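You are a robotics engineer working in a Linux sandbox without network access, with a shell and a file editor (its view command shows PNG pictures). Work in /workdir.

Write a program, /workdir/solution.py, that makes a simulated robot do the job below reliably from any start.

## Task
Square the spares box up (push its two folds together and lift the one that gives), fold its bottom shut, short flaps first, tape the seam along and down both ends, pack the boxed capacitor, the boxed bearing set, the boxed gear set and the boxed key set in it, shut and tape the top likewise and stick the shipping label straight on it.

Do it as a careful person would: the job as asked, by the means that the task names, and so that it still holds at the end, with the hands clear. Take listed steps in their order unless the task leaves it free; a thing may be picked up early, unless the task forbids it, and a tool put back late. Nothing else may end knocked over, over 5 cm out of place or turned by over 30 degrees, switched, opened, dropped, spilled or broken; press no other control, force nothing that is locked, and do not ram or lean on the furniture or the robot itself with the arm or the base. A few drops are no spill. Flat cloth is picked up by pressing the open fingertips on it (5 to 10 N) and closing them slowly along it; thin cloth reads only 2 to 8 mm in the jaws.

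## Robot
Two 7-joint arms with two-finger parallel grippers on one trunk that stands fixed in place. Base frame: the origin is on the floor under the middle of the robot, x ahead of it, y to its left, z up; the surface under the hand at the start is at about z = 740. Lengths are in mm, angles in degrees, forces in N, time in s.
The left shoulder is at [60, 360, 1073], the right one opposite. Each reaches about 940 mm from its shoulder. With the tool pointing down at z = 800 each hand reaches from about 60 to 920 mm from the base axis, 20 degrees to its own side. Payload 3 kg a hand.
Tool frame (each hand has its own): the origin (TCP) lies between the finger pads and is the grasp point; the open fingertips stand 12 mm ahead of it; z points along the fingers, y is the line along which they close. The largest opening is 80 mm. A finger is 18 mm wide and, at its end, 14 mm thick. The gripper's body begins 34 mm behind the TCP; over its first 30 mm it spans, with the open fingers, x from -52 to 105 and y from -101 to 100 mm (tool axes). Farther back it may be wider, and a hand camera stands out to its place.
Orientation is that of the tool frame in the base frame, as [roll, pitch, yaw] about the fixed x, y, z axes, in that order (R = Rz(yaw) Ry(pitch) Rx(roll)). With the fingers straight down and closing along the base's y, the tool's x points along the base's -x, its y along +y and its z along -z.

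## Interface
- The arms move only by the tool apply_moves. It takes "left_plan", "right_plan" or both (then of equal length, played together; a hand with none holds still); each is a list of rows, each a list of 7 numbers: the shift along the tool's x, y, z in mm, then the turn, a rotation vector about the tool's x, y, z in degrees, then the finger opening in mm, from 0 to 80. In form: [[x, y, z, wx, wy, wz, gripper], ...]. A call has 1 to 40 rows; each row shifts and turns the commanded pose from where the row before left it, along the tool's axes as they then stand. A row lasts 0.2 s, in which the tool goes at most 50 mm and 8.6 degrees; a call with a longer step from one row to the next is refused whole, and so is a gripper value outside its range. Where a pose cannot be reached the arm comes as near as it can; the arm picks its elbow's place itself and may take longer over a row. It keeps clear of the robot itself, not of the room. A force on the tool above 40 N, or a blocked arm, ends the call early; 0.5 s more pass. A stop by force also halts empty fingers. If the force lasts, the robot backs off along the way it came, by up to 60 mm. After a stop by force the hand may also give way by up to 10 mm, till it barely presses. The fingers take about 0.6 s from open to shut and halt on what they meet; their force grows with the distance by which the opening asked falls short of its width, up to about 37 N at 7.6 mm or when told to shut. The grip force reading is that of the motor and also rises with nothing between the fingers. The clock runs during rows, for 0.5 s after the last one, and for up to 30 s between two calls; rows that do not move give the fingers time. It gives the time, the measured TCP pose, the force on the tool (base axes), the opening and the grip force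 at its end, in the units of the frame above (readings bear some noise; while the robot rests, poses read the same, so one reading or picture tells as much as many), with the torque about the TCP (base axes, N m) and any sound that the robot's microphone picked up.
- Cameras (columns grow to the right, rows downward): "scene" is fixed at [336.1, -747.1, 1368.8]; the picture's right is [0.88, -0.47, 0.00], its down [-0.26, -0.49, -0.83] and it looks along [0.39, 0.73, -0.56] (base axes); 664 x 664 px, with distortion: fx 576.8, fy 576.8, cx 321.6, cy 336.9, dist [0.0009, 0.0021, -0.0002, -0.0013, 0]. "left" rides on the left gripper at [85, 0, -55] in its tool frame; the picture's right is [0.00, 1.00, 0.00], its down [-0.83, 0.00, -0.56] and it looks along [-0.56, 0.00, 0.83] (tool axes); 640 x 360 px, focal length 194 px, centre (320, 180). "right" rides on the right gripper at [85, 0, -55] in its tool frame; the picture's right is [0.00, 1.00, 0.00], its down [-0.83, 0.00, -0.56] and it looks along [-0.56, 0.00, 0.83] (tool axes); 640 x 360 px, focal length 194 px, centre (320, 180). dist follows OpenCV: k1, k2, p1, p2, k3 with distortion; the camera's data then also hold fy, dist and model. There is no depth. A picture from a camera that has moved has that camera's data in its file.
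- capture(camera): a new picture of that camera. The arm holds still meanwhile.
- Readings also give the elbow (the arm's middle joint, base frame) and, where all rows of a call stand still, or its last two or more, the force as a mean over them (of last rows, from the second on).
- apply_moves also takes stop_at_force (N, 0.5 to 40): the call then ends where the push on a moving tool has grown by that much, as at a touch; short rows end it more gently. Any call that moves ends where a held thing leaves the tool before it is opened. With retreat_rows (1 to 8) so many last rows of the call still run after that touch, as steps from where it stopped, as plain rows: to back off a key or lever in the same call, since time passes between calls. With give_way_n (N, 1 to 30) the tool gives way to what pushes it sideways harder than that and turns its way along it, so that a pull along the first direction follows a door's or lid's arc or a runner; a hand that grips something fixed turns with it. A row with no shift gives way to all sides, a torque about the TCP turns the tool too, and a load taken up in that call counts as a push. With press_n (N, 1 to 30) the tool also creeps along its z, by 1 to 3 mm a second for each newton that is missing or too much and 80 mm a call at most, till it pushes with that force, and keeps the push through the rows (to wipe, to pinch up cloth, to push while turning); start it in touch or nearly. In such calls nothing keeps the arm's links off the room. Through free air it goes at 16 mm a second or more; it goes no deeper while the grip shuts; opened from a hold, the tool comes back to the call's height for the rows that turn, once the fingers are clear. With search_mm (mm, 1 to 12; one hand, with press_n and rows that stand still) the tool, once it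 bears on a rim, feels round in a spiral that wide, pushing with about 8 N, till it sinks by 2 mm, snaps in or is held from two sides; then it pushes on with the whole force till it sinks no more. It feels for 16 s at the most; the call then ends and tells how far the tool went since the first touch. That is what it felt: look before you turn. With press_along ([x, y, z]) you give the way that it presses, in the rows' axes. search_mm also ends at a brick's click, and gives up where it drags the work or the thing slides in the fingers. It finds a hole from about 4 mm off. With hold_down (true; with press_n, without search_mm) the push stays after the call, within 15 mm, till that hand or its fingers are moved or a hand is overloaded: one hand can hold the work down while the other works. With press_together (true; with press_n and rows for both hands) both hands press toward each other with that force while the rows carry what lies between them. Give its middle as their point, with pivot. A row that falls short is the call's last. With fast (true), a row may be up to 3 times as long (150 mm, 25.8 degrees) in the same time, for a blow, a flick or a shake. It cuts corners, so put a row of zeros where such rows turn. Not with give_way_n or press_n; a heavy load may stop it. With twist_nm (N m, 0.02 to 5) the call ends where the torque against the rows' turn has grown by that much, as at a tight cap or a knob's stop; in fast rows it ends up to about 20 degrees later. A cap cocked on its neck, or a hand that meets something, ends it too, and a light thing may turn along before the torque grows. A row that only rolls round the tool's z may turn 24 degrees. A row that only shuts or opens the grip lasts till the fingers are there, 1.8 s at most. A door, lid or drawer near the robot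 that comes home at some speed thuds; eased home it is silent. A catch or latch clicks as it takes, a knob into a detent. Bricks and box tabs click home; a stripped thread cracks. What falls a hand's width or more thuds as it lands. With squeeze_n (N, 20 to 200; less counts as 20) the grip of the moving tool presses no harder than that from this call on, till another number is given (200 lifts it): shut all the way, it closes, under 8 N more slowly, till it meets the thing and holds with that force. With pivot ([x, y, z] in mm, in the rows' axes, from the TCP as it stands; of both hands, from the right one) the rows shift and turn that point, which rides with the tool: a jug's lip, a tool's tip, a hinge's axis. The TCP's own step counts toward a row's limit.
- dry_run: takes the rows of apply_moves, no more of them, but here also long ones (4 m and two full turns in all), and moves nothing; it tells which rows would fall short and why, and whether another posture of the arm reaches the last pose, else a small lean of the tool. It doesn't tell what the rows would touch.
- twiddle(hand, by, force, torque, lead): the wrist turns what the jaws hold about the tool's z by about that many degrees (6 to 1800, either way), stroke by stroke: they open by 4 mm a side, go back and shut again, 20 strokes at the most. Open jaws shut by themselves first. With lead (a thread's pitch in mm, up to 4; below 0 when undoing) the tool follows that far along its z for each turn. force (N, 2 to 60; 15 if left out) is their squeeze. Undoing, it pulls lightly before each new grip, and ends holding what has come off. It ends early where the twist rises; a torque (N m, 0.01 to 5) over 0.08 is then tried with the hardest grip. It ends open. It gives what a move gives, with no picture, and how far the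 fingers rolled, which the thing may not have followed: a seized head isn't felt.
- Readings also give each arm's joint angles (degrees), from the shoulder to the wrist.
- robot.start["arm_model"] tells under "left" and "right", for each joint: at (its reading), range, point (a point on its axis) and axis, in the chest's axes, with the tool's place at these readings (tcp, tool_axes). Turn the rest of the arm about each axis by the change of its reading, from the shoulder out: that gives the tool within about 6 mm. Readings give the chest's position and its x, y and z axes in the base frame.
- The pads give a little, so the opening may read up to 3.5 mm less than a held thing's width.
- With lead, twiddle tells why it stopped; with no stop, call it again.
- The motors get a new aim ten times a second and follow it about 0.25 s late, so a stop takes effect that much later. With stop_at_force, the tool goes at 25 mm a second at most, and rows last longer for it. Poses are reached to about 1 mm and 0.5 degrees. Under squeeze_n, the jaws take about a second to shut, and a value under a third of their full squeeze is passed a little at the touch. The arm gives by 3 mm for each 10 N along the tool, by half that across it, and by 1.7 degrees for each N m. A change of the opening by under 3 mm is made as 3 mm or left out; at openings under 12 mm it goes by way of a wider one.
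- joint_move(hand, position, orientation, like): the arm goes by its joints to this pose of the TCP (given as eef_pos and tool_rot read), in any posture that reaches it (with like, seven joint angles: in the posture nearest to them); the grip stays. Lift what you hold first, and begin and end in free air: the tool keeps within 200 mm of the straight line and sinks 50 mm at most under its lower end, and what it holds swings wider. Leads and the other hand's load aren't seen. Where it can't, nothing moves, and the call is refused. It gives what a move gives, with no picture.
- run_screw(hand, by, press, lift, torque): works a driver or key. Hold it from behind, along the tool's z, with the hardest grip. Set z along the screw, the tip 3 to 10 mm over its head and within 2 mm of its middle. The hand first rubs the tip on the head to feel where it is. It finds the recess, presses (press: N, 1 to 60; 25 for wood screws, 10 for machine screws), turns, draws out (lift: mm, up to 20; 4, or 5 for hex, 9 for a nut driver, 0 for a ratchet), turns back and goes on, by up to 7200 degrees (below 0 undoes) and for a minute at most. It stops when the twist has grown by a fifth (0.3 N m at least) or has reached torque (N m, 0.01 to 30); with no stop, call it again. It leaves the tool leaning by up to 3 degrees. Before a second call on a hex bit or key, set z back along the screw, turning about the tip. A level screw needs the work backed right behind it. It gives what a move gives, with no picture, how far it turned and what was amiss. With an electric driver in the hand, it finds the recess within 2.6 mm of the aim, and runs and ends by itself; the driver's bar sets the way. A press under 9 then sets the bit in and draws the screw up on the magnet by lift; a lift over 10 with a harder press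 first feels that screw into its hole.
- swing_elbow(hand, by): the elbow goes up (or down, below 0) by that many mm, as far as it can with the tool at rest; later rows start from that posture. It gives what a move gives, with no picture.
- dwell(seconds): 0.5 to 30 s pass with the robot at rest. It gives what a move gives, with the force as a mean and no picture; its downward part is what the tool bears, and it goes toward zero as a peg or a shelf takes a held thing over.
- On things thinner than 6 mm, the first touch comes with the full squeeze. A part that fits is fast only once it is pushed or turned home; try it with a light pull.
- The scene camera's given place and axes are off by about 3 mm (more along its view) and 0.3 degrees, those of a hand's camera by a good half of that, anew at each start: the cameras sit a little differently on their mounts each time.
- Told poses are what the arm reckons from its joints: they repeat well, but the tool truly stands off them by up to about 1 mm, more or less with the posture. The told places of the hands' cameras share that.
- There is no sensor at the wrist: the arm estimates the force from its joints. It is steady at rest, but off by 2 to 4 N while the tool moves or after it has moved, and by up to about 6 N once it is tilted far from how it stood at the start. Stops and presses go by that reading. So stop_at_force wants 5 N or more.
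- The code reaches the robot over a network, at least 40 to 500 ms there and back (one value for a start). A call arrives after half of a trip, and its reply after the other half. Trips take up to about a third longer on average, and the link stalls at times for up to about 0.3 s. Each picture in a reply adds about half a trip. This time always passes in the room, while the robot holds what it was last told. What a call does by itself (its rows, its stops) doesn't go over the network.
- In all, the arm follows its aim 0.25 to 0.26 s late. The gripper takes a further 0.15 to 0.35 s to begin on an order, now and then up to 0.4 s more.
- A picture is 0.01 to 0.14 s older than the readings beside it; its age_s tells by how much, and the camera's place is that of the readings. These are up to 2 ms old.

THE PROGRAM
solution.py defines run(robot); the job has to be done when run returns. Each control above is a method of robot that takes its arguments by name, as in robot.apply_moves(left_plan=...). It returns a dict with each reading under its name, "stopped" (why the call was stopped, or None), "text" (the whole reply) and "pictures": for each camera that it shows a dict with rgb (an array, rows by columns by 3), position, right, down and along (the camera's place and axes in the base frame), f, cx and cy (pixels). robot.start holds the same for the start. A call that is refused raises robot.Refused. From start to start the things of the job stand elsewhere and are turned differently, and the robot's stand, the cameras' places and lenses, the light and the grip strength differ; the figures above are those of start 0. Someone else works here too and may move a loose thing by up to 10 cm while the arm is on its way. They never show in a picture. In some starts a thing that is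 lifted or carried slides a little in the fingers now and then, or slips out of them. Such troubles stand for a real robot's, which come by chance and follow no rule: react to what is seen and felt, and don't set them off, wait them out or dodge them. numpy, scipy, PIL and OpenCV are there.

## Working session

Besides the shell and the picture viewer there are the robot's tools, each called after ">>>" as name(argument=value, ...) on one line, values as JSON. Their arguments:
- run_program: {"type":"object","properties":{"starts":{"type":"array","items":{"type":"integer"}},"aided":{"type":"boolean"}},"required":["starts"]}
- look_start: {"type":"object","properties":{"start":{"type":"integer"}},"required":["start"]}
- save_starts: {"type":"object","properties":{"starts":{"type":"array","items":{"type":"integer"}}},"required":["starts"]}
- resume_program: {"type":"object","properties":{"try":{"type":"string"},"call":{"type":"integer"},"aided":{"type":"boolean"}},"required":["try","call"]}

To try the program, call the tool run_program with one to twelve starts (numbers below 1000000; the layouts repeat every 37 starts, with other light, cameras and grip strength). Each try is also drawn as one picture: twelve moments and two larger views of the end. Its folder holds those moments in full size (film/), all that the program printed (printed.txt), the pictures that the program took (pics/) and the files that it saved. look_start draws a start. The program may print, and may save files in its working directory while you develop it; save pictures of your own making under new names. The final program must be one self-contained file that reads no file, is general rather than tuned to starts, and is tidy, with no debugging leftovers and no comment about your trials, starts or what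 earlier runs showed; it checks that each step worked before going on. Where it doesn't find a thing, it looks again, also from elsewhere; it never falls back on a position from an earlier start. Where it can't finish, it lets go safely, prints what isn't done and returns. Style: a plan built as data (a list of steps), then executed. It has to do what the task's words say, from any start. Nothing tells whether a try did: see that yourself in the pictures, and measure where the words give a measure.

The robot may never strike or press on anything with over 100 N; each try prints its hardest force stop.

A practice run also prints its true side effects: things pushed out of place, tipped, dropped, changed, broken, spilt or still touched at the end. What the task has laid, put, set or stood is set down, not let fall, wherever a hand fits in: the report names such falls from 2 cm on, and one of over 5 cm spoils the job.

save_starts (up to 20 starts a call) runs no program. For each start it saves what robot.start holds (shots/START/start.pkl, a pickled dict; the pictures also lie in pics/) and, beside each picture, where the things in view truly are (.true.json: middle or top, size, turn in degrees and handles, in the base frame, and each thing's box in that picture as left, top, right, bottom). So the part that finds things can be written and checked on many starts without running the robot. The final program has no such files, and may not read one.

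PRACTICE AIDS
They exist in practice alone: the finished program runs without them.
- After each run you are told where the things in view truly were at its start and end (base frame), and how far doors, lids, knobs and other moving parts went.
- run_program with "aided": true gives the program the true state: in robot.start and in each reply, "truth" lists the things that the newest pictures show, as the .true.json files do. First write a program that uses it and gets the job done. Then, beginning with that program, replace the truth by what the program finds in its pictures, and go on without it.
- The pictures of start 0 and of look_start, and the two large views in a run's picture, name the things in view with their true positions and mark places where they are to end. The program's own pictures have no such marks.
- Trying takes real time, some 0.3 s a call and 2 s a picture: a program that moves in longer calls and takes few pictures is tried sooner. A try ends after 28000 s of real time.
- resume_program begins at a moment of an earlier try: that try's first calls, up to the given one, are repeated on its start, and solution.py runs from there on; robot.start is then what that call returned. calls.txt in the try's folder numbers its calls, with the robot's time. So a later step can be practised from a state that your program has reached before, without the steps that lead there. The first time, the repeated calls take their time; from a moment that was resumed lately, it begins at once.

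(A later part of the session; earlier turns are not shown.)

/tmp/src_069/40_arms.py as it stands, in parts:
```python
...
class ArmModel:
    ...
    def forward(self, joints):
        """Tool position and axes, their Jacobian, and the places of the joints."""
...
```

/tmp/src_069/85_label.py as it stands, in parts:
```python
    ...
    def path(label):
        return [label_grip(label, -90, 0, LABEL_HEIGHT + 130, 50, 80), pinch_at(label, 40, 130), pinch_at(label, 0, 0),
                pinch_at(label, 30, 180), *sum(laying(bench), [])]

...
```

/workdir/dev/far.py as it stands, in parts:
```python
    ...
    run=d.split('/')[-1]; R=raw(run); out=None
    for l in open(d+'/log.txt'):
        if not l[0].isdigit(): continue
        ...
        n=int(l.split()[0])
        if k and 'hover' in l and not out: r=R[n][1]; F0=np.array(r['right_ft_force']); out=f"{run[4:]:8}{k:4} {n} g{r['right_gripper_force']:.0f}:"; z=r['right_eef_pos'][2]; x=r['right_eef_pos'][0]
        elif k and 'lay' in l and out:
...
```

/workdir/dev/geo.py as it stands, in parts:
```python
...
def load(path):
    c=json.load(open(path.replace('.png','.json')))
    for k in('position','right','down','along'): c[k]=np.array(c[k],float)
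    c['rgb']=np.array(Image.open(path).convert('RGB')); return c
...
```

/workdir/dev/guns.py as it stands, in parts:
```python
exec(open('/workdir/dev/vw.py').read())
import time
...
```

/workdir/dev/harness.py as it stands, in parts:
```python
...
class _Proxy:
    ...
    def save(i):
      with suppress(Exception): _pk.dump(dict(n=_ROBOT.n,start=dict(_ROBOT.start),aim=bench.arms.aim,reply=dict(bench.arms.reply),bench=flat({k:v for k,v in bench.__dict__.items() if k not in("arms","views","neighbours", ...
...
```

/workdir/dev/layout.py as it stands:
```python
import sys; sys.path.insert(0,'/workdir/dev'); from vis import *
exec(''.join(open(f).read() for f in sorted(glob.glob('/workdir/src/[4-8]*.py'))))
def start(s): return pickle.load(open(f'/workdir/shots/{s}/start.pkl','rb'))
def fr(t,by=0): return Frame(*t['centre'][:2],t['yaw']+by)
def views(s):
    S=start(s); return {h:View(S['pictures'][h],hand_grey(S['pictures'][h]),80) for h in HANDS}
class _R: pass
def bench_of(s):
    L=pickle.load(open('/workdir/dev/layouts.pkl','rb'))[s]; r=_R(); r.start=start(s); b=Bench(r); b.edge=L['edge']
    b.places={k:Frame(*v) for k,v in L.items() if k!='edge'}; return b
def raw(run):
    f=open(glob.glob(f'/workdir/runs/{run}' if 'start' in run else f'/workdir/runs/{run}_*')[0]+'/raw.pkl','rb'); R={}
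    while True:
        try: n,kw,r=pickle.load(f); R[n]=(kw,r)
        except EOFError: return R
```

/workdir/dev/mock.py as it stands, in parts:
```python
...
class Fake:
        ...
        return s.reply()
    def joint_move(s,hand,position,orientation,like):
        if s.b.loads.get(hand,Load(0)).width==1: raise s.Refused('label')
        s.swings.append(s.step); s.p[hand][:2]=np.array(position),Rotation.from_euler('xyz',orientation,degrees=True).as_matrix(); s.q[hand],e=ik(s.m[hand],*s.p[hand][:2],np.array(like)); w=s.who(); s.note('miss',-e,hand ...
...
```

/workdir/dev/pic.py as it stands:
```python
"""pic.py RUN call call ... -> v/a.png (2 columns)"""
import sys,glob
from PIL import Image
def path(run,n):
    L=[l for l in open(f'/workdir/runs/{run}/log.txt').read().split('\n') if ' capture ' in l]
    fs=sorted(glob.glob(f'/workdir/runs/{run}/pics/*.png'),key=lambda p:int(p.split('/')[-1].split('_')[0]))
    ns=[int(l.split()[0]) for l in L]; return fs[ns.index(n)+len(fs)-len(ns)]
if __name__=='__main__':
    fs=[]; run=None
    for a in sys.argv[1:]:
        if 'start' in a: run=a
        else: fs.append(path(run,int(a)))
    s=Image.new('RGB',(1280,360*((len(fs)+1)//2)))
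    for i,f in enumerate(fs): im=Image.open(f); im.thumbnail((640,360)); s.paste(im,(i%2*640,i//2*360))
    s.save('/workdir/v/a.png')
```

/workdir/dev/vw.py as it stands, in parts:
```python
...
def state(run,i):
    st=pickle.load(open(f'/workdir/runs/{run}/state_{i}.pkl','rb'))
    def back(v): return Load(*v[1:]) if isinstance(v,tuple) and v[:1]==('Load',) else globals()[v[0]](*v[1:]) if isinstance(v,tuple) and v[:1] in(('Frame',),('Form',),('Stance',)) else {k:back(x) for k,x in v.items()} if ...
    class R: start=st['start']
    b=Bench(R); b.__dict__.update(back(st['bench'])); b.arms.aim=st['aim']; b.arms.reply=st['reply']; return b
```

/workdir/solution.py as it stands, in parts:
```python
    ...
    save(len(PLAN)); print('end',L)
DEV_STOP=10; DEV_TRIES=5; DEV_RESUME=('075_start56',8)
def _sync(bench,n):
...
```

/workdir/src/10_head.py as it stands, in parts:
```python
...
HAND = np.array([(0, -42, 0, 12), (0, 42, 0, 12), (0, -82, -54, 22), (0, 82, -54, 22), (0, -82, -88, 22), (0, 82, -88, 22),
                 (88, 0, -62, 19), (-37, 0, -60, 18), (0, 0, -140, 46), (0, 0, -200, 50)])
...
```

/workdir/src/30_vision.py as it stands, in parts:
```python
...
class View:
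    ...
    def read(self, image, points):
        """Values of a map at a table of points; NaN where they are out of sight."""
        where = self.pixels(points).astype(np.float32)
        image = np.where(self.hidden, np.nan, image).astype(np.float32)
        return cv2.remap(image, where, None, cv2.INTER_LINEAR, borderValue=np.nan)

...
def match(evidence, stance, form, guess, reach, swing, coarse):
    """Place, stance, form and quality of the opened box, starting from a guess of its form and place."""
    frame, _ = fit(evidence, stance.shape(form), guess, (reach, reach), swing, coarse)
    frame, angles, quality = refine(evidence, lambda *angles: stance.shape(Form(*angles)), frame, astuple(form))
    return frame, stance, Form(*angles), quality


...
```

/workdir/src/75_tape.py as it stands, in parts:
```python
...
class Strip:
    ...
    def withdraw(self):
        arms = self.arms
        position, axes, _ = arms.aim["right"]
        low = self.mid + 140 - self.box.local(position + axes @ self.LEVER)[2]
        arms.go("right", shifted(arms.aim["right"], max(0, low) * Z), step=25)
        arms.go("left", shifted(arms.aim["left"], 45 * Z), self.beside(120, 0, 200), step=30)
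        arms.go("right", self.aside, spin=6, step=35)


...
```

```bash
cd /workdir && python3 - <<'E'
import sys; sys.path.insert(0,'dev')
exec(open('dev/vw.py').read())
R=raw('078_start56')
b=state('075_start56',8); m=b.arms.models['right']
for n in (180,181,195,196,211,212,213,228,229):
    kw,r=R[n]
    print(n,{k:np.round(v).tolist() for k,v in kw.items() if k in('position','orientation','like')}, r['right_eef_pos'],r['right_tool_rot'],r['right_joint angles'],r['right_elbow'])
    if r['stopped']: print('   ',r['text'][:400].replace('\n',' | '))
    print('    joints',np.round(m.forward(np.array(r['right_joint angles']))[3][3:]).tolist())
E
```

```text
180 {} [794.8, -269.1, 1090.3] [179.8, -0.2, -90.1] [1.3, 38.8, 9.6, 59.4, -6.2, 82.4, -80.3] [321.0, -339.9, 1268.0]
    joints [[321.0, -340.0, 1268.0], [708.0, -284.0, 1298.0], [708.0, -284.0, 1298.0], [795.0, -269.0, 1190.0]]
181 {'position': [932.0, -209.0, 1060.0], 'like': [-2.0, 49.0, 16.0, 71.0, -16.0, 7.0, -177.0], 'orientation': [180.0, -55.0, 15.0]} [857.3, -258.6, 1066.5] [-166.0, -6.7, -61.8] [-0.7, 42.1, 13.2, 62.3, -11.6, 61.1, -106.8] [331.9, -343.9, 1252.9]
    time: 411.3 | left_eef_pos: [469.9, 340.2, 1100.9] | left_tool_rot: [180.0, 0.1, 90.1] | left_ft_force: [0.0, 0.8, -0.6] | left_wrist_torque: [-0.19, -0.15, -0.17] | left_width: 80.0 | left_gripper_force: 0.1 | left_joint angles: [-24.3, -28.0, 24.2, 139.9, 12.2, 66.4, -97.5] | left_elbow: [-1.0, 295.8, 1386.9] | right_eef_pos: [857.3, -258.6, 1066.5] | right_tool_rot: [-166.0, -6.7, -61.8] | right_ft_force: [-0.9, -0.
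    joints [[332.0, -345.0, 1254.0], [719.0, -280.0, 1243.0], [719.0, -280.0, 1243.0], [830.0, -260.0, 1164.0]]
195 {} [794.3, -267.5, 1088.0] [179.6, 0.4, -89.9] [-4.0, 39.8, 18.6, 59.3, -11.4, 82.9, -78.1] [324.0, -352.0, 1265.2]
    joints [[323.0, -352.0, 1266.0], [710.0, -287.0, 1296.0], [710.0, -287.0, 1296.0], [795.0, -268.0, 1189.0]]
196 {'position': [932.0, -208.0, 1060.0], 'like': [-2.0, 49.0, 16.0, 71.0, -16.0, 7.0, -177.0], 'orientation': [180.0, -55.0, 15.0]} [856.3, -252.9, 1065.5] [-165.7, -5.5, -61.5] [-4.0, 43.0, 19.0, 62.1, -14.7, 61.6, -105.4] [333.9, -351.9, 1250.9]
    time: 445.2 | left_eef_pos: [470.0, 339.5, 1099.3] | left_tool_rot: [-179.9, 0.1, 90.0] | left_ft_force: [0.3, -0.7, -1.4] | left_wrist_torque: [-0.05, -0.01, -0.03] | left_width: 80.0 | left_gripper_force: 0.1 | left_joint angles: [-0.4, -25.3, 2.9, 140.2, 1.5, 65.1, -88.4] | left_elbow: [0.2, 355.0, 1394.0] | right_eef_pos: [856.3, -252.9, 1065.5] | right_tool_rot: [-165.7, -5.5, -61.5] | right_ft_force: [-4.0, 0.3, 
    joints [[334.0, -352.0, 1251.0], [720.0, -281.0, 1242.0], [720.0, -281.0, 1242.0], [830.0, -257.0, 1162.0]]
211 {} [794.9, -267.1, 1088.7] [-180.0, 0.1, -89.8] [-7.1, 40.4, 24.1, 59.5, -15.3, 82.8, -76.6] [323.9, -358.9, 1265.0]
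    joints [[324.0, -359.0, 1265.0], [709.0, -288.0, 1296.0], [709.0, -288.0, 1296.0], [795.0, -267.0, 1190.0]]
212 {'position': [933.0, -212.0, 1060.0], 'like': [-2.0, 50.0, 16.0, 70.0, -16.0, 7.0, -178.0], 'orientation': [180.0, -55.0, 15.0]} [856.2, -250.5, 1067.6] [-165.3, -4.9, -61.5] [-6.6, 43.6, 23.4, 61.9, -17.5, 62.0, -104.2] [334.8, -359.1, 1249.9]
    time: 480.9 | left_eef_pos: [470.3, 339.9, 1100.6] | left_tool_rot: [-179.9, -0.1, 90.0] | left_ft_force: [-1.1, 0.0, -0.1] | left_wrist_torque: [-0.05, -0.01, -0.12] | left_width: 80.0 | left_gripper_force: 0.1 | left_joint angles: [-0.9, -25.3, 3.3, 140.0, 1.5, 65.3, -88.4] | left_elbow: [0.0, 353.9, 1394.1] | right_eef_pos: [856.2, -250.5, 1067.6] | right_tool_rot: [-165.3, -4.9, -61.5] | right_ft_force: [-2.4, -0.4
    joints [[335.0, -359.0, 1250.0], [720.0, -284.0, 1243.0], [720.0, -284.0, 1243.0], [830.0, -256.0, 1164.0]]
213 {'position': [489.0, -62.0, 1110.0], 'like': [19.0, -6.0, 15.0, 120.0, 2.0, 66.0, -56.0], 'orientation': [180.0, 0.0, -90.0]} [489.0, -61.6, 1110.6] [-179.8, 0.1, -90.2] [15.2, -6.4, 18.9, 119.7, 2.2, 66.1, -56.7] [94.0, -323.1, 1396.0]
    joints [[94.0, -323.0, 1396.0], [414.0, -110.0, 1317.0], [414.0, -110.0, 1317.0], [489.0, -62.0, 1211.0]]
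228 {} [794.9, -269.8, 1090.6] [-180.0, 0.1, -90.1] [4.4, 38.3, 4.3, 59.9, -2.5, 81.8, -81.8] [319.0, -334.2, 1270.0]
    joints [[319.0, -334.0, 1270.0], [707.0, -282.0, 1297.0], [707.0, -282.0, 1297.0], [795.0, -269.0, 1191.0]]
229 {'position': [932.0, -209.0, 1060.0], 'like': [-2.0, 49.0, 16.0, 71.0, -16.0, 7.0, -177.0], 'orientation': [180.0, -55.0, 15.0]} [856.8, -261.8, 1064.3] [-166.5, -6.7, -61.8] [2.3, 41.9, 8.0, 62.3, -7.7, 61.2, -108.5] [331.1, -337.9, 1253.0]
    time: 516.5 | left_eef_pos: [470.4, 339.1, 1101.1] | left_tool_rot: [-179.7, -0.2, 89.9] | left_ft_force: [-0.2, -0.1, -1.5] | left_wrist_torque: [-0.08, -0.14, -0.08] | left_width: 80.0 | left_gripper_force: 0.0 | left_joint angles: [-24.7, -27.7, 24.8, 139.5, 12.0, 66.8, -97.5] | left_elbow: [0.9, 295.1, 1388.2] | right_eef_pos: [856.8, -261.8, 1064.3] | right_tool_rot: [-166.5, -6.7, -61.8] | right_ft_force: [-0.4, 
    joints [[331.0, -338.0, 1254.0], [719.0, -280.0, 1241.0], [719.0, -280.0, 1241.0], [831.0, -263.0, 1161.0]]
```

View /workdir/runs/078_start56/film/09_481s.png

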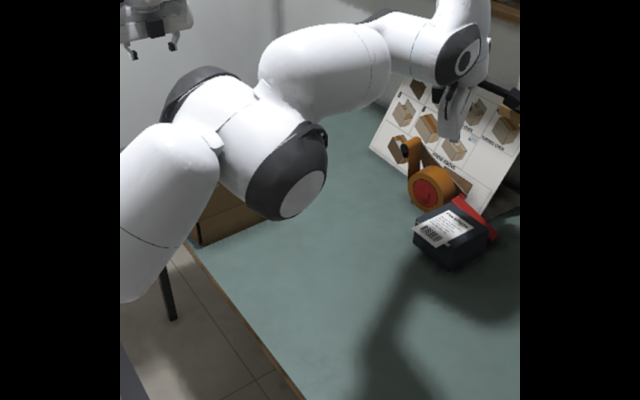

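```bash
cd /workdir && cat src/85_label.py && python3 - <<'E'
import sys,glob,pickle; sys.path.insert(0,'dev')
exec(open('dev/vw.py').read())
L=pickle.load(open('dev/layouts.pkl','rb'))
print('edges',sorted(round(L[s]['edge']) for s in L))
print('feeder',[(round(L[s]['label'][0]-L[s]['edge']),round(L[s]['label'][1])) for s in L])
import re
for d in sorted(glob.glob('runs/075_*')):
    run=d.split('/')[-1]; R=raw(run); s=int(run.split('start')[1])%37; names={}
    for l in open(d+'/log.txt'):
        m=re.match(r'(\d+) t\S+ \S+ (\S+)',l)
        if m: names[int(m[1])]=re.sub(r':\d+','',m[2])
    out=[]
    for n,(kw,r) in R.items():
        if 'right_eef_pos' not in r: continue
        p=np.array(r['right_eef_pos']); A=Rotation.from_euler('xyz',r['right_tool_rot'],degrees=True).as_matrix()
        B=p+HAND[:,:3]@A.T; k=(B[:,2]+HAND[:,3]>1080)&(B[:,1]-HAND[:,3]<-300)
        if k.any(): out.append((round((B[k,0]+HAND[k,3]).max()-L[s]['edge']),np.round(p).astype(int).tolist(),names.get(n)))
    print(run,round(L[s]['edge']),sorted(out)[-2:])
E
```

```text
# ---------------------------------------------------------------------------- labelling

def label_grip(frame, along, across, up, pitch, opening=None):
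    """The waypoint of the right hand, pointing along a frame and down, with its jaws one above the other."""
    return frame.at(along, across, up), tool(frame.u * cos(pitch) - Z * sin(pitch), -frame.v), opening


def laying(bench):
    """Stages of the right hand's way: to above the lid, down to it, off the label and away."""
    box, lid = bench.box.facing(0), bench.mid + LID + 2
    stages = ([(-20, 170, 70), (-7, 150, 42), (-7, 105, 42)],
              [(-7, 88, 42), (-9, 78, 42), (-22, 65, 42), (-32, 50, 45), (-38, 35, 48)],
              [(-47, 42, 48), (-64, 56, 48)],
              [(-110, 110, 48), (-130, 150, 48)])
    return [[label_grip(box, along, LABEL_ACROSS, lid + up, pitch) for along, up, pitch in stage] for stage in stages]


def take_label(bench):
    """Pinch the end of the label that juts from the feeder, and peel it off upward."""
    arms = bench.arms
    arms.park("left")
    arms.headroom = 255
    bench.loads.clear()

    def pinch_at(label, back, up, opening=None):
        return label_grip(label, 9 - LABEL_LONG / 2 - back, 0, LABEL_HEIGHT + up, 46, opening)

    def path(label):
        return [label_grip(label, -90, 0, LABEL_HEIGHT + 130, 50, 80), pinch_at(label, 40, 130), pinch_at(label, 0, 0),
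                pinch_at(label, 30, 180), *sum(laying(bench), [])]

    label = bench.see(FEEDER, "right", path)
    grip = partial(pinch_at, label)
    arms.go("right", grip(40, 130, 36), grip(28, 55), step=25)
    if arms.go("right", grip(24, 27), grip(0, 2), step=5, stop_at_force=8):
        raise Trouble("the hand met something at the feeder")
    for closing in ((0, 4, 22), (-2, 10, 13), (-5, 17, 6), (-6, 21, 0), (-6, 23, 0)):
        with suppress(Loss):
            arms.go("right", grip(*closing), step=3, rest=1)
    bench.loads["right"] = Load(1)
    arms.go("right", grip(-6, 75), step=5)
    arms.go("right", grip(30, 180), step=12)


def is_label_taken(bench):
    view = bench.arms.look("right")
    _, quality = fit([(view, view.label())], LABEL, bench.places[FEEDER.name], (110, 110), 30, 8)
    return bench.holds("right") and quality < 0.7


def lay_label(bench):
    """Let the label's free end down on the lid, hold it there and draw the fingers off the other end."""
    arms, box, lid = bench.arms, bench.box.facing(0), bench.mid + LID + 2
    above, down, off, away = laying(bench)

    def left(along, up, across=LABEL_ACROSS + 10):
        return tips_at(box.at(along, across, lid + up), leaning(unit(box.u + 3.3 * box.v), 31), box.v, 0)

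    arms.go("right", above[0], step=30)
    arms.travel({"left": left(45, 110, 110)})
    arms.go("right", *above, step=25)
    arms.go("right", *down, step=3)
    arms.go("left", left(48, 60, 60), left(43, 20), step=20)
    arms.go("left", left(43, -5), step=3, rest=1)
    bench.release("right", 11)
    arms.go("right", *off, step=2)
    arms.go("right", *away, step=20)
    arms.park("right")
    for along in (0, -43):
        arms.go("left", shifted(arms.aim["left"], 20 * Z), left(along, 15), step=15)
        arms.go("left", left(along, -5), step=4, rest=1)
    arms.go("left", shifted(arms.aim["left"], 40 * Z), step=10)


def stick_label(bench):
    if bench.holds("right"):
        bench.watch_box("left")
        lay_label(bench)


def is_labelled(bench):
    """The label lies wholly on the lid, and straight."""
    if bench.holds("right"):
        return False
    bench.see_box()
    box, shape = bench.box.facing(0), [rectangle(LABEL_LONG, LABEL_WIDE, bench.mid + LID)]
    evidence = [(view, view.label()) for view in bench.views]
    label, quality = fit(evidence, shape, box, (70, 70), 45)
    label = refine(evidence, lambda: shape, label)[0]
    return quality > 0.5 and abs(label.yaw - box.yaw) < 8 and box.holds(label.place(shape[0]), 232, 162)


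edges [335, 335, 385, 385, 385, 385, 385, 385, 385, 385, 385, 385, 385, 385, 435, 435, 435, 435, 435, 435, 435, 435, 485, 485, 485, 485, 485, 485, 485, 485, 485, 485, 485, 485, 485, 535, 535]
feeder [(426, -333), (414, -195), (401, -375), (427, -330), (432, -300), (351, -181), (418, -286), (427, -171), (405, -232), (468, -293), (447, -271), (416, -320), (443, -318), (414, -345), (404, -390), (403, -138), (441, -267), (414, -295), (412, -350), (402, -269), (414, -345), (466, -286), (414, -395), (425, -425), (407, -171), (419, -305), (432, -278), (414, -345), (416, -241), (374, -299), (425, -238), (414, -395), (410, -283), (428, -353), (434, -366), (414, -345), (484, -324)]
075_start26 385 [(223, [557, -314, 853], 'open_box<outcome<attempt'), (226, [560, -275, 853], 'follow<open_box<outcome')]
075_start32 435 [(401, [827, -161, 1037], 'roll<hover<far_end'), (408, [834, -162, 1054], 'roll<bring_gun<tape_seam')]
075_start37 385 [(419, [798, -125, 1039], 'roll<hover<far_end'), (426, [805, -126, 1055], 'roll<bring_gun<tape_seam')]
075_start43 485 [(389, [824, -84, 1038], 'roll<hover<far_end'), (396, [830, -84, 1054], 'roll<bring_gun<tape_seam')]
075_start56 435 [(220, [600, -370, 1149], 'cross<travel<peer'), (220, [600, -370, 1150], 'cross<travel<peer')]
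075_start59 435 [(450, [855, -151, 1039], 'roll<hover<far_end'), (457, [862, -154, 1055], 'roll<bring_gun<tape_seam')]
075_start64 435 [(448, [848, -155, 1037], 'roll<hover<far_end'), (453, [855, -156, 1054], 'roll<bring_gun<tape_seam')]
075_start66 485 [(344, [786, -308, 995], 'cross<travel<peer'), (344, [786, -307, 995], 'take_label<outcome<attempt')]
075_start67 485 [(382, [813, -51, 1054], 'roll<bring_gun<tape_seam'), (382, [817, -313, 996], 'swing<travel<peer')]
075_start70 485 [(424, [808, -210, 1074], 'roll<lay<far_end'), (431, [813, -209, 1142], 'bring_gun<tape_seam<outcome')]
075_start71 385 [(498, [850, -172, 1038], 'roll<hover<far_end'), (505, [857, -173, 1054], 'roll<bring_gun<tape_seam')]
075_start73 385 [(484, [848, -156, 1038], 'roll<hover<far_end'), (491, [855, -156, 1055], 'roll<bring_gun<tape_seam')]
```

```bash
cd /workdir && ls runs/078_start56/pics | head -40; ls shots/19/pics shots/19; python3 - <<'E'
from PIL import Image
import glob
ims=[Image.open(glob.glob(f'shots/{s}/pics/*scene.png')[0]).convert('RGB').resize((500,500)) for s in (0,19,4,34,35,10)]
o=Image.new('RGB',(1500,1000))
for i,m in enumerate(ims): o.paste(m,(i%3*500,i//3*500))
o.save('v/a.png')
E
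```

```text
148_left.json
148_left.png
150_left.json
150_left.png
151_right.json
151_right.png
153_left.json
153_left.png
154_right.json
154_right.png
156_left.json
156_left.png
157_right.json
157_right.png
166_left.json
166_left.png
167_right.json
167_right.png
169_left.json
169_left.png
170_right.json
170_right.png
172_left.json
172_left.png
173_right.json
173_right.png
175_left.json
175_left.png
176_right.json
176_right.png
190_left.json
190_left.png
191_right.json
191_right.png
193_left.json
193_left.png
194_right.json
194_right.png
205_left.json
205_left.png
shots/19:
pics
start.pkl

shots/19/pics:
000_left.json
000_left.png
000_left.true.json
000_right.json
000_right.png
000_right.true.json
000_scene.json
000_scene.png
000_scene.true.json
```

View /workdir/v/a.png

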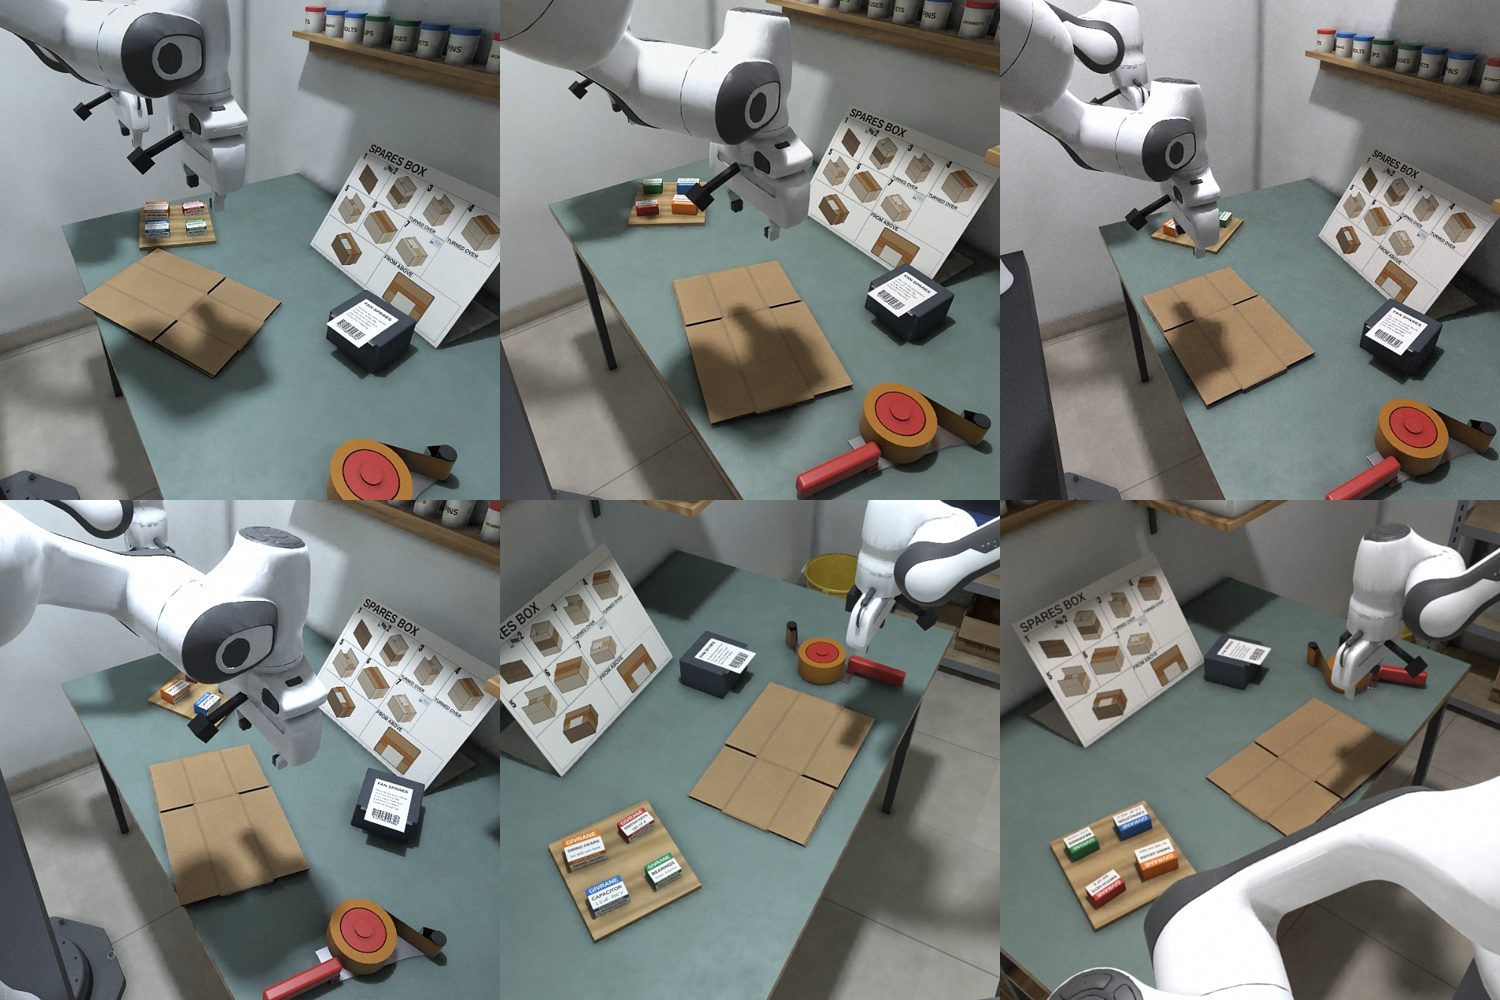

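```bash
cd /workdir && python3 - <<'E'
import json,glob,pickle,numpy as np
L=pickle.load(open('dev/layouts.pkl','rb'))
for s,px in ((19,(987-500,152)),(35,(686-500,514-500)),(10,(1216-1000,529-500))):
    j=json.load(open(f'shots/{s}/pics/000_scene.json')); u,v=np.array(px)*664/500
    f=j.get('f') or j['fx']
    d=np.array(j['along'])+np.array(j['right'])*(u-j['cx'])/f+np.array(j['down'])*(v-j['cy'])/f
    p=np.array(j['position'])
    print(s,round(L[s]['edge']),p,[np.round(p+d*(z-p[2])/d[2]).tolist() for z in (1090,1110,1130,1170)])
E
python3 - <<'E'
from PIL import Image
import glob
ims=[Image.open(f'/workdir/runs/078_start56/pics/{n}.png').convert('RGB') for n in ('173_right','175_left','176_right','156_left')]
o=Image.new('RGB',(1280,720))
for i,m in enumerate(ims): o.paste(m,(i%2*640,i//2*360))
o.save('/workdir/v/a.png')
E
```

```text
19 435 [ 221.1 -601.5 1403.2] [[928.0, -283.0, 1090.0], [883.0, -304.0, 1110.0], [838.0, -324.0, 1130.0], [747.0, -365.0, 1170.0]]
35 485 [ 327.3  643.2 1763.3] [[1007.0, -410.0, 1090.0], [987.0, -379.0, 1110.0], [967.0, -347.0, 1130.0], [926.0, -285.0, 1170.0]]
10 485 [ 161.4  745.  1669.3] [[1045.0, -317.0, 1090.0], [1015.0, -280.0, 1110.0], [984.0, -244.0, 1130.0], [923.0, -170.0, 1170.0]]
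```

View /workdir/v/a.png

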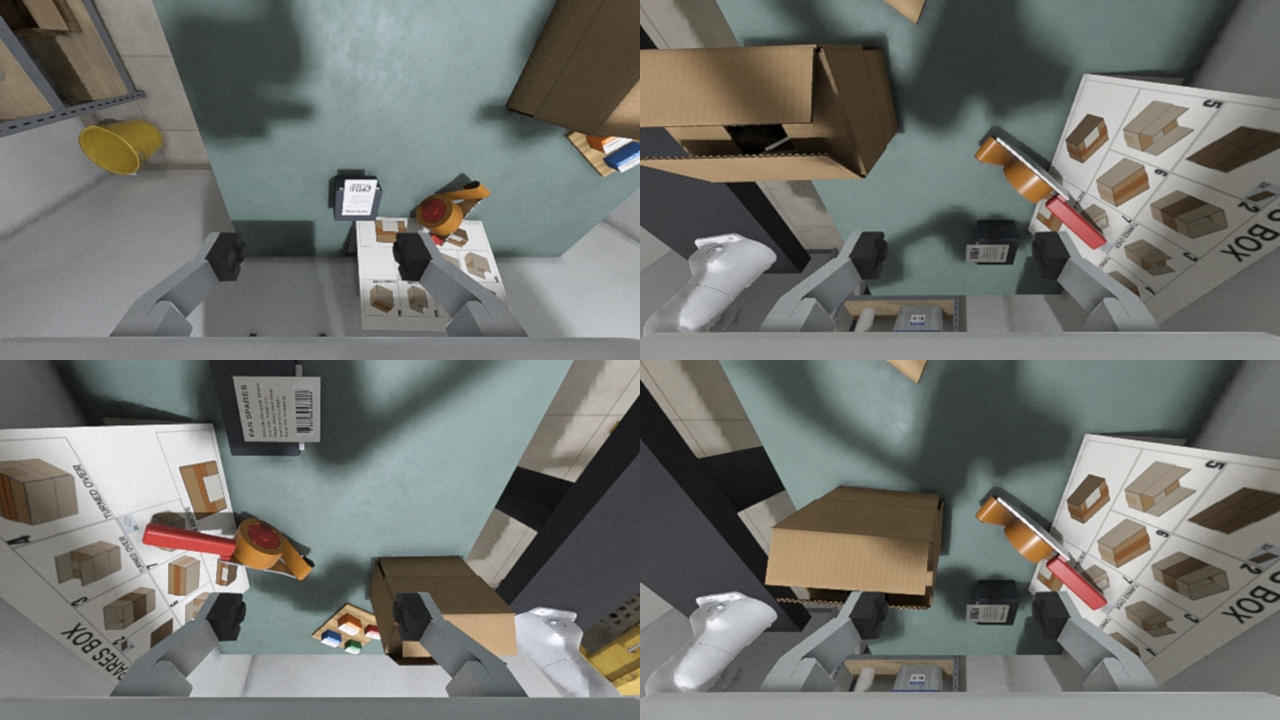

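```bash
cd /workdir && python3 - <<'E'
import json,glob,pickle,numpy as np
from PIL import Image,ImageDraw
L=pickle.load(open('dev/layouts.pkl','rb'))
o=Image.new('RGB',(8*240,5*240))
for s in range(37):
    m=Image.open(f'shots/{s}/pics/000_scene.png').convert('RGB').resize((240,240)); ImageDraw.Draw(m).text((3,3),f"{s} e{L[s]['edge']:.0f}",fill=(255,0,0)); o.paste(m,(s%8*240,s//8*240))
o.save('v/a.png')
print([t.get('name') for t in json.load(open('shots/19/pics/000_scene.true.json'))] if isinstance(json.load(open('shots/19/pics/000_scene.true.json')),list) else list(json.load(open('shots/19/pics/000_scene.true.json'))))
E
```

```text
['time_s', 'things']
```

View /workdir/v/a.png

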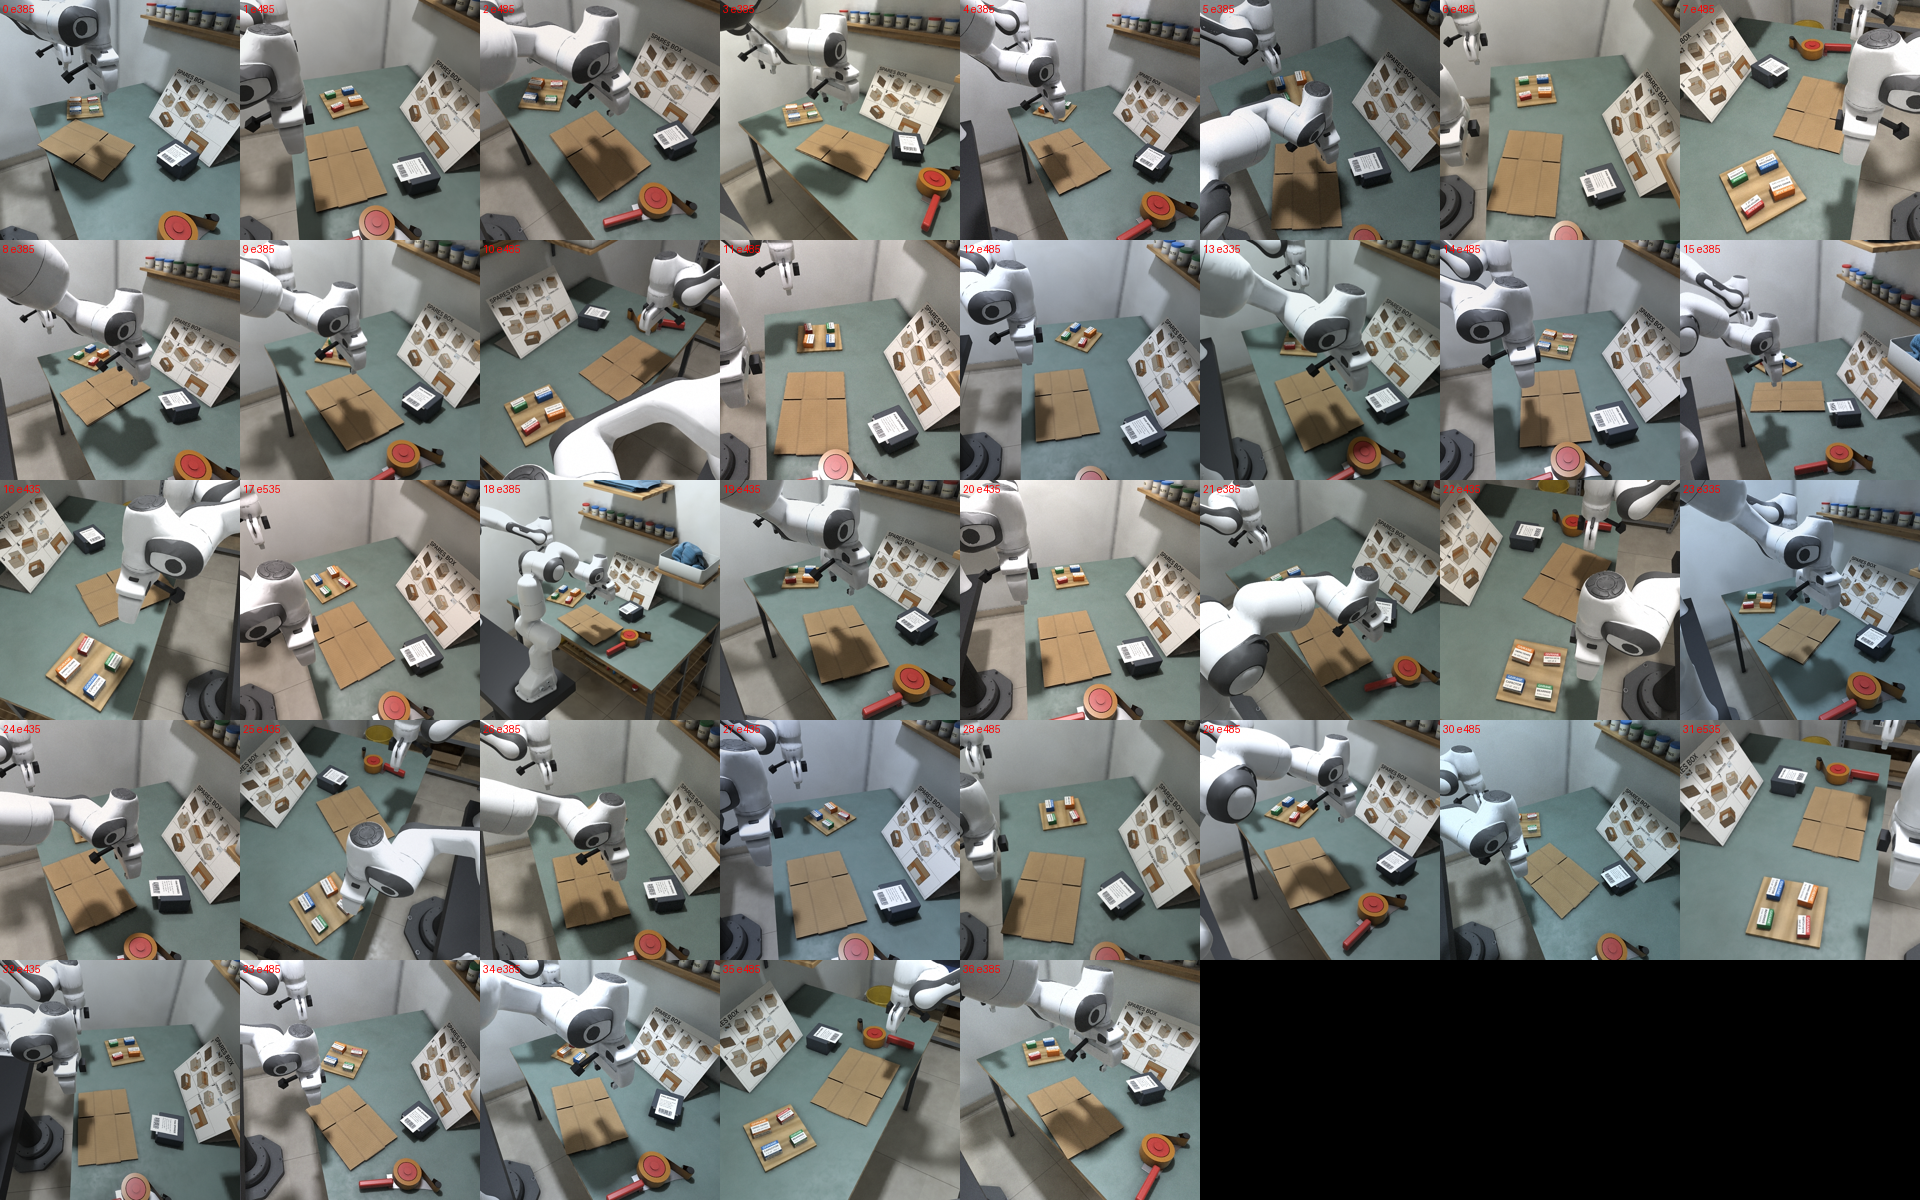

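```bash
cd /workdir && cat > dev/room.py <<'E'
import json,glob,pickle,numpy as np,cv2
from PIL import Image,ImageDraw
L=pickle.load(open('/workdir/dev/layouts.pkl','rb'))
def proj(j,P):
    d=np.array(P,float)-j['position']; f=j.get('f') or j['fx']; z=d@j['along']
    return np.stack([j['cx']+f*(d@j['right'])/z,j['cy']+f*(d@j['down'])/z],-1)
def leaf(e,dy,back=150): return [(e+517,-360+dy,742),(e+517,68+dy,742),(e+517+back,68+dy,1005),(e+517+back,-360+dy,1005)]
if __name__=='__main__':
    o=Image.new('RGB',(8*240,5*240)); DY={}
    for s in range(37):
        j=json.load(open(f'/workdir/shots/{s}/pics/000_scene.json')); im=Image.open(f'/workdir/shots/{s}/pics/000_scene.png').convert('RGB')
        g=cv2.GaussianBlur(np.array(im).mean(2),(0,0),1); e=L[s]['edge']; sc=[]
        for dy in range(-200,251,5):
            P=np.array(leaf(e,dy),float); t=np.linspace(.03,.97,30)[:,None]; v=0
            for a,b,n in ((P[0],P[1],(P[3]-P[0])/300),(P[1],P[1]+.5*(P[2]-P[1]),np.array([0,-1,0])),(P[0],P[0]+.5*(P[3]-P[0]),np.array([0,1,0]))):
                q=a+(b-a)*t; i,o_=[np.clip(proj(j,q+k*n),0,663).astype(int) for k in (8,-8)]
                v+=np.clip(g[i[:,1],i[:,0]]-g[o_[:,1],o_[:,0]],-60,60).mean()
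            sc.append((v,dy))
        dy=DY[s]=max(sc)[1]; d=ImageDraw.Draw(im); d.line([tuple(p) for p in proj(j,leaf(e,dy)+leaf(e,dy)[:1])],fill=(255,0,0),width=3)
        d.line([tuple(p) for p in proj(j,[(e+460,-600+dy,1100),(e+460,-395+dy,1100),(e+700,-395+dy,1100)])],fill=(255,255,0),width=3)
        o.paste(im.resize((240,240)),(s%8*240,s//8*240))
    o.save('/workdir/v/a.png'); print(DY); pickle.dump(DY,open('/workdir/dev/dy.pkl','wb'))
E
python3 dev/room.py
```

```text
{0: -60, 1: 145, 2: -45, 3: 5, 4: 40, 5: 100, 6: 0, 7: 110, 8: 45, 9: 30, 10: 105, 11: 155, 12: 50, 13: -10, 14: -60, 15: 125, 16: 75, 17: 200, 18: -60, 19: 105, 20: -15, 21: 60, 22: -30, 23: -60, 24: 90, 25: 15, 26: 40, 27: 140, 28: 40, 29: 80, 30: 55, 31: -25, 32: 5, 33: 85, 34: 0, 35: 20, 36: 20}
```

View /workdir/v/a.png

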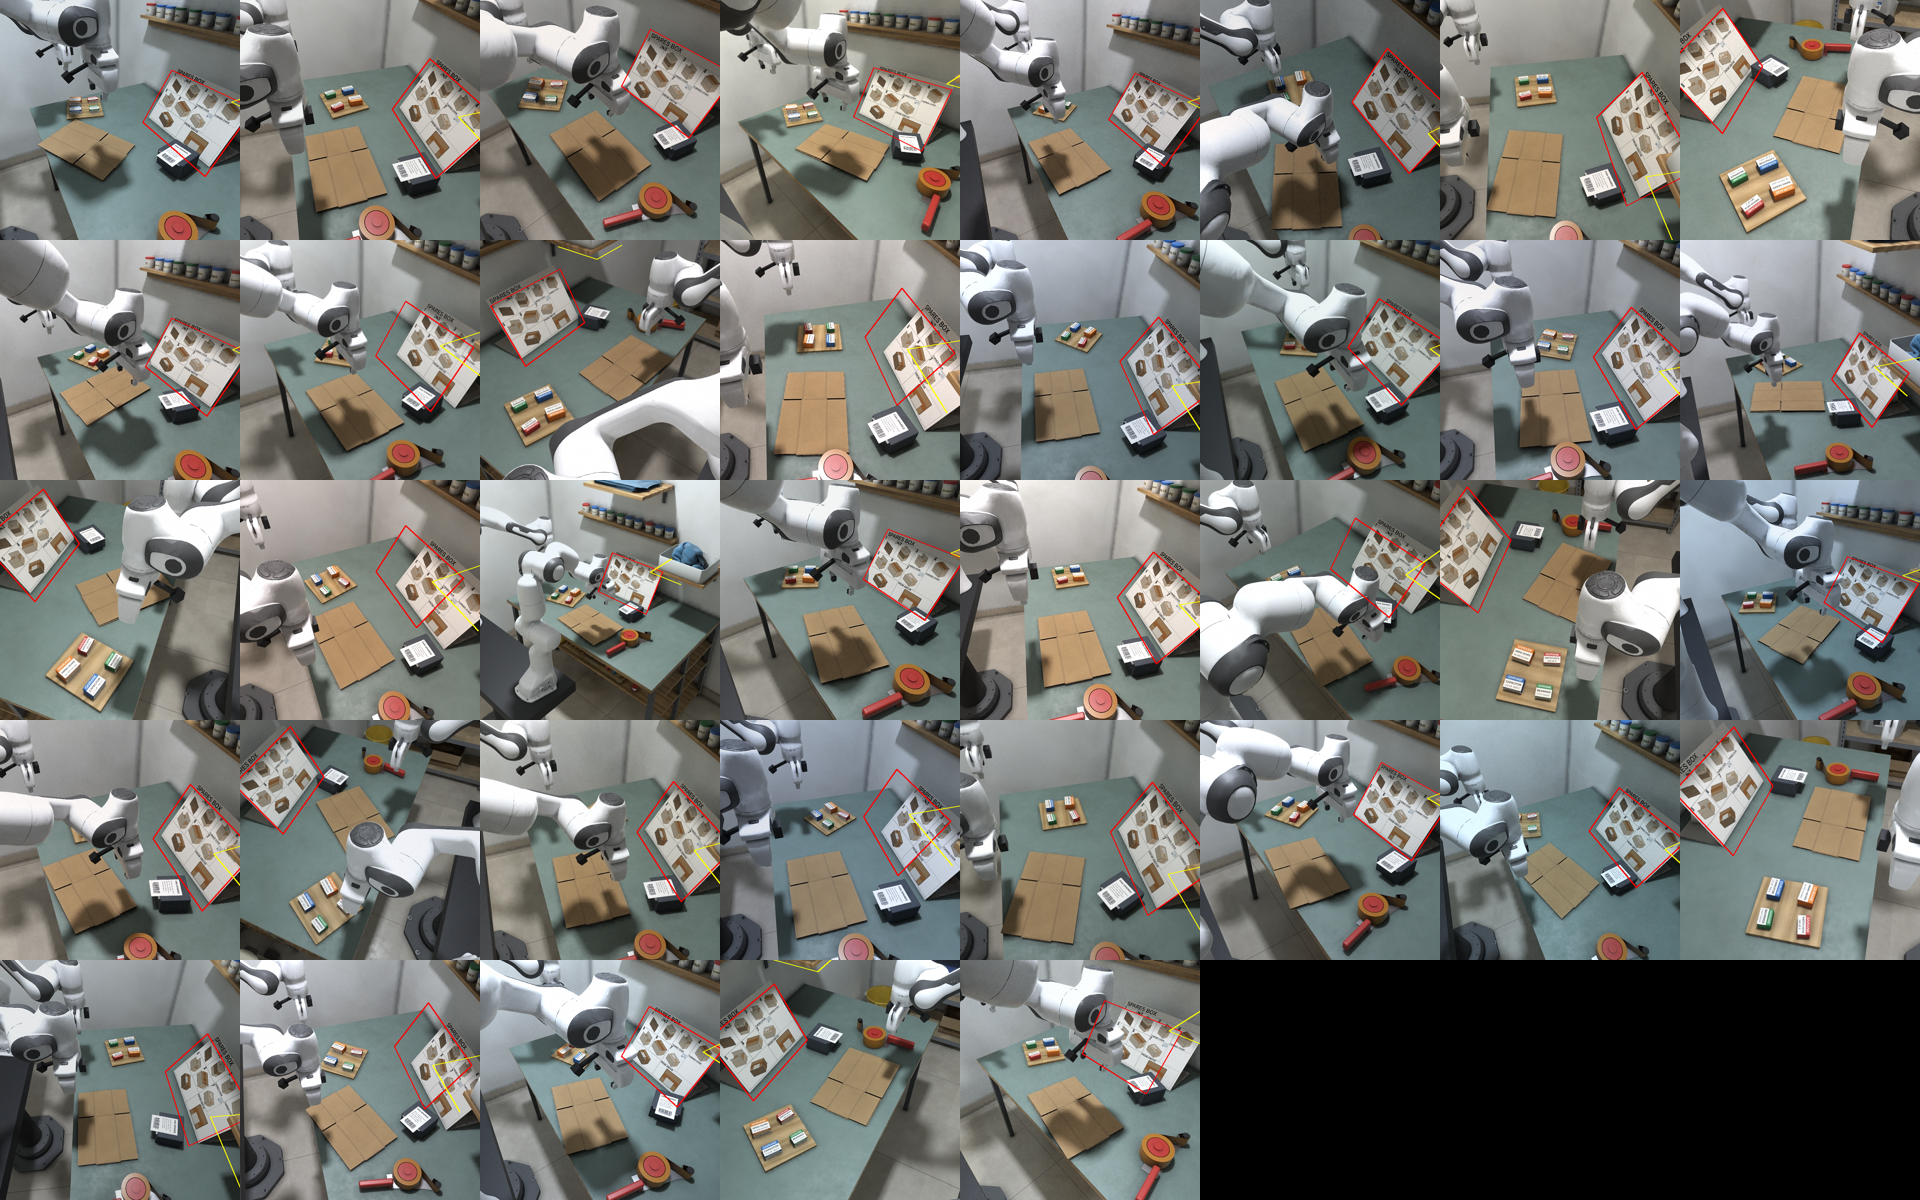

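```bash
cd /workdir && cat > dev/room.py <<'E'
import json,glob,pickle,numpy as np,cv2
from PIL import Image,ImageDraw
L=pickle.load(open('/workdir/dev/layouts.pkl','rb'))
def proj(j,P):
    d=np.array(P,float)-j['position']; f=j.get('f') or j['fx']; z=d@j['along']
    return np.stack([j['cx']+f*(d@j['right'])/z,j['cy']+f*(d@j['down'])/z],-1)
if __name__=='__main__':
    DY={}; ims=[]
    for s in range(37):
        j=json.load(open(f'/workdir/shots/{s}/pics/000_scene.json')); im=Image.open(f'/workdir/shots/{s}/pics/000_scene.png').convert('RGB')
        a=np.log(cv2.GaussianBlur(np.array(im,float),(0,0),1.5)+4); g=a[...,1]-a[...,0]; e=L[s]['edge']; res=[]
        for sg,rng in ((1,range(350,800,5)),(-1,range(-950,-450,5))):
            sc=[]
            for y in rng:
                q=np.array([(x,y,740) for x in np.linspace(e+10,e+700,60)]); i,o=[proj(j,q+(0,k*sg,0)).astype(int) for k in (-14,14)]
                ok=((i>=0)&(i<664)&(o>=0)&(o<664)).all(1); i,o=i[ok],o[ok]
                sc.append((round(np.clip(g[i[:,1],i[:,0]]-g[o[:,1],o[:,0]],-.12,.12).sum(),1),y))
            res.append(max(sc))
        print(s,round(e),res)
        DY[s]=res
    pickle.dump(DY,open('/workdir/dev/dy.pkl','wb'))
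E
python3 dev/room.py | sed 's/np.float64//g'
```

```text
0 385 [((4.7), 455), ((1.5), -495)]
1 485 [((6.1), 625), ((0.0), -455)]
2 485 [((3.1), 425), ((2.0), -455)]
3 385 [((4.3), 495), ((1.4), -455)]
4 385 [((4.4), 520), ((1.6), -455)]
5 385 [((6.5), 595), ((0.0), -455)]
6 485 [((7.2), 535), ((0.0), -455)]
7 485 [((0.5), 355), ((5.5), -670)]
8 385 [((3.9), 535), ((0.3), -500)]
9 385 [((3.8), 460), ((0.9), -455)]
10 485 [((1.4), 560), ((5.5), -685)]
11 485 [((7.1), 545), ((-0.0), -455)]
12 485 [((5.8), 545), ((-0.0), -455)]
13 335 [((2.8), 485), ((0.4), -455)]
14 485 [((4.5), 440), ((0.5), -455)]
15 385 [((4.8), 645), ((-0.0), -470)]
16 435 [((1.9), 520), ((2.8), -735)]
17 535 [((6.4), 545), ((0.1), -465)]
18 385 [((1.2), 435), ((7.2), -810)]
19 435 [((4.4), 585), ((-0.0), -540)]
20 435 [((5.3), 480), ((1.1), -470)]
21 385 [((6.6), 480), ((2.2), -475)]
22 435 [((0.0), 795), ((5.2), -820)]
23 335 [((5.3), 440), ((1.9), -530)]
24 435 [((2.4), 580), ((0.0), -455)]
25 435 [((3.8), 475), ((5.9), -760)]
26 385 [((4.2), 520), ((0.3), -455)]
27 435 [((6.9), 465), ((0.6), -455)]
28 485 [((7.2), 530), ((-0.0), -455)]
29 485 [((4.2), 545), ((0.1), -605)]
30 485 [((5.3), 535), ((1.2), -455)]
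31 535 [((0.0), 795), ((7.1), -820)]
32 435 [((6.9), 490), ((1.3), -470)]
33 485 [((6.2), 425), ((2.2), -515)]
34 385 [((2.9), 485), ((2.1), -495)]
35 485 [((0.0), 795), ((5.9), -765)]
36 385 [((5.7), 440), ((1.6), -500)]
```

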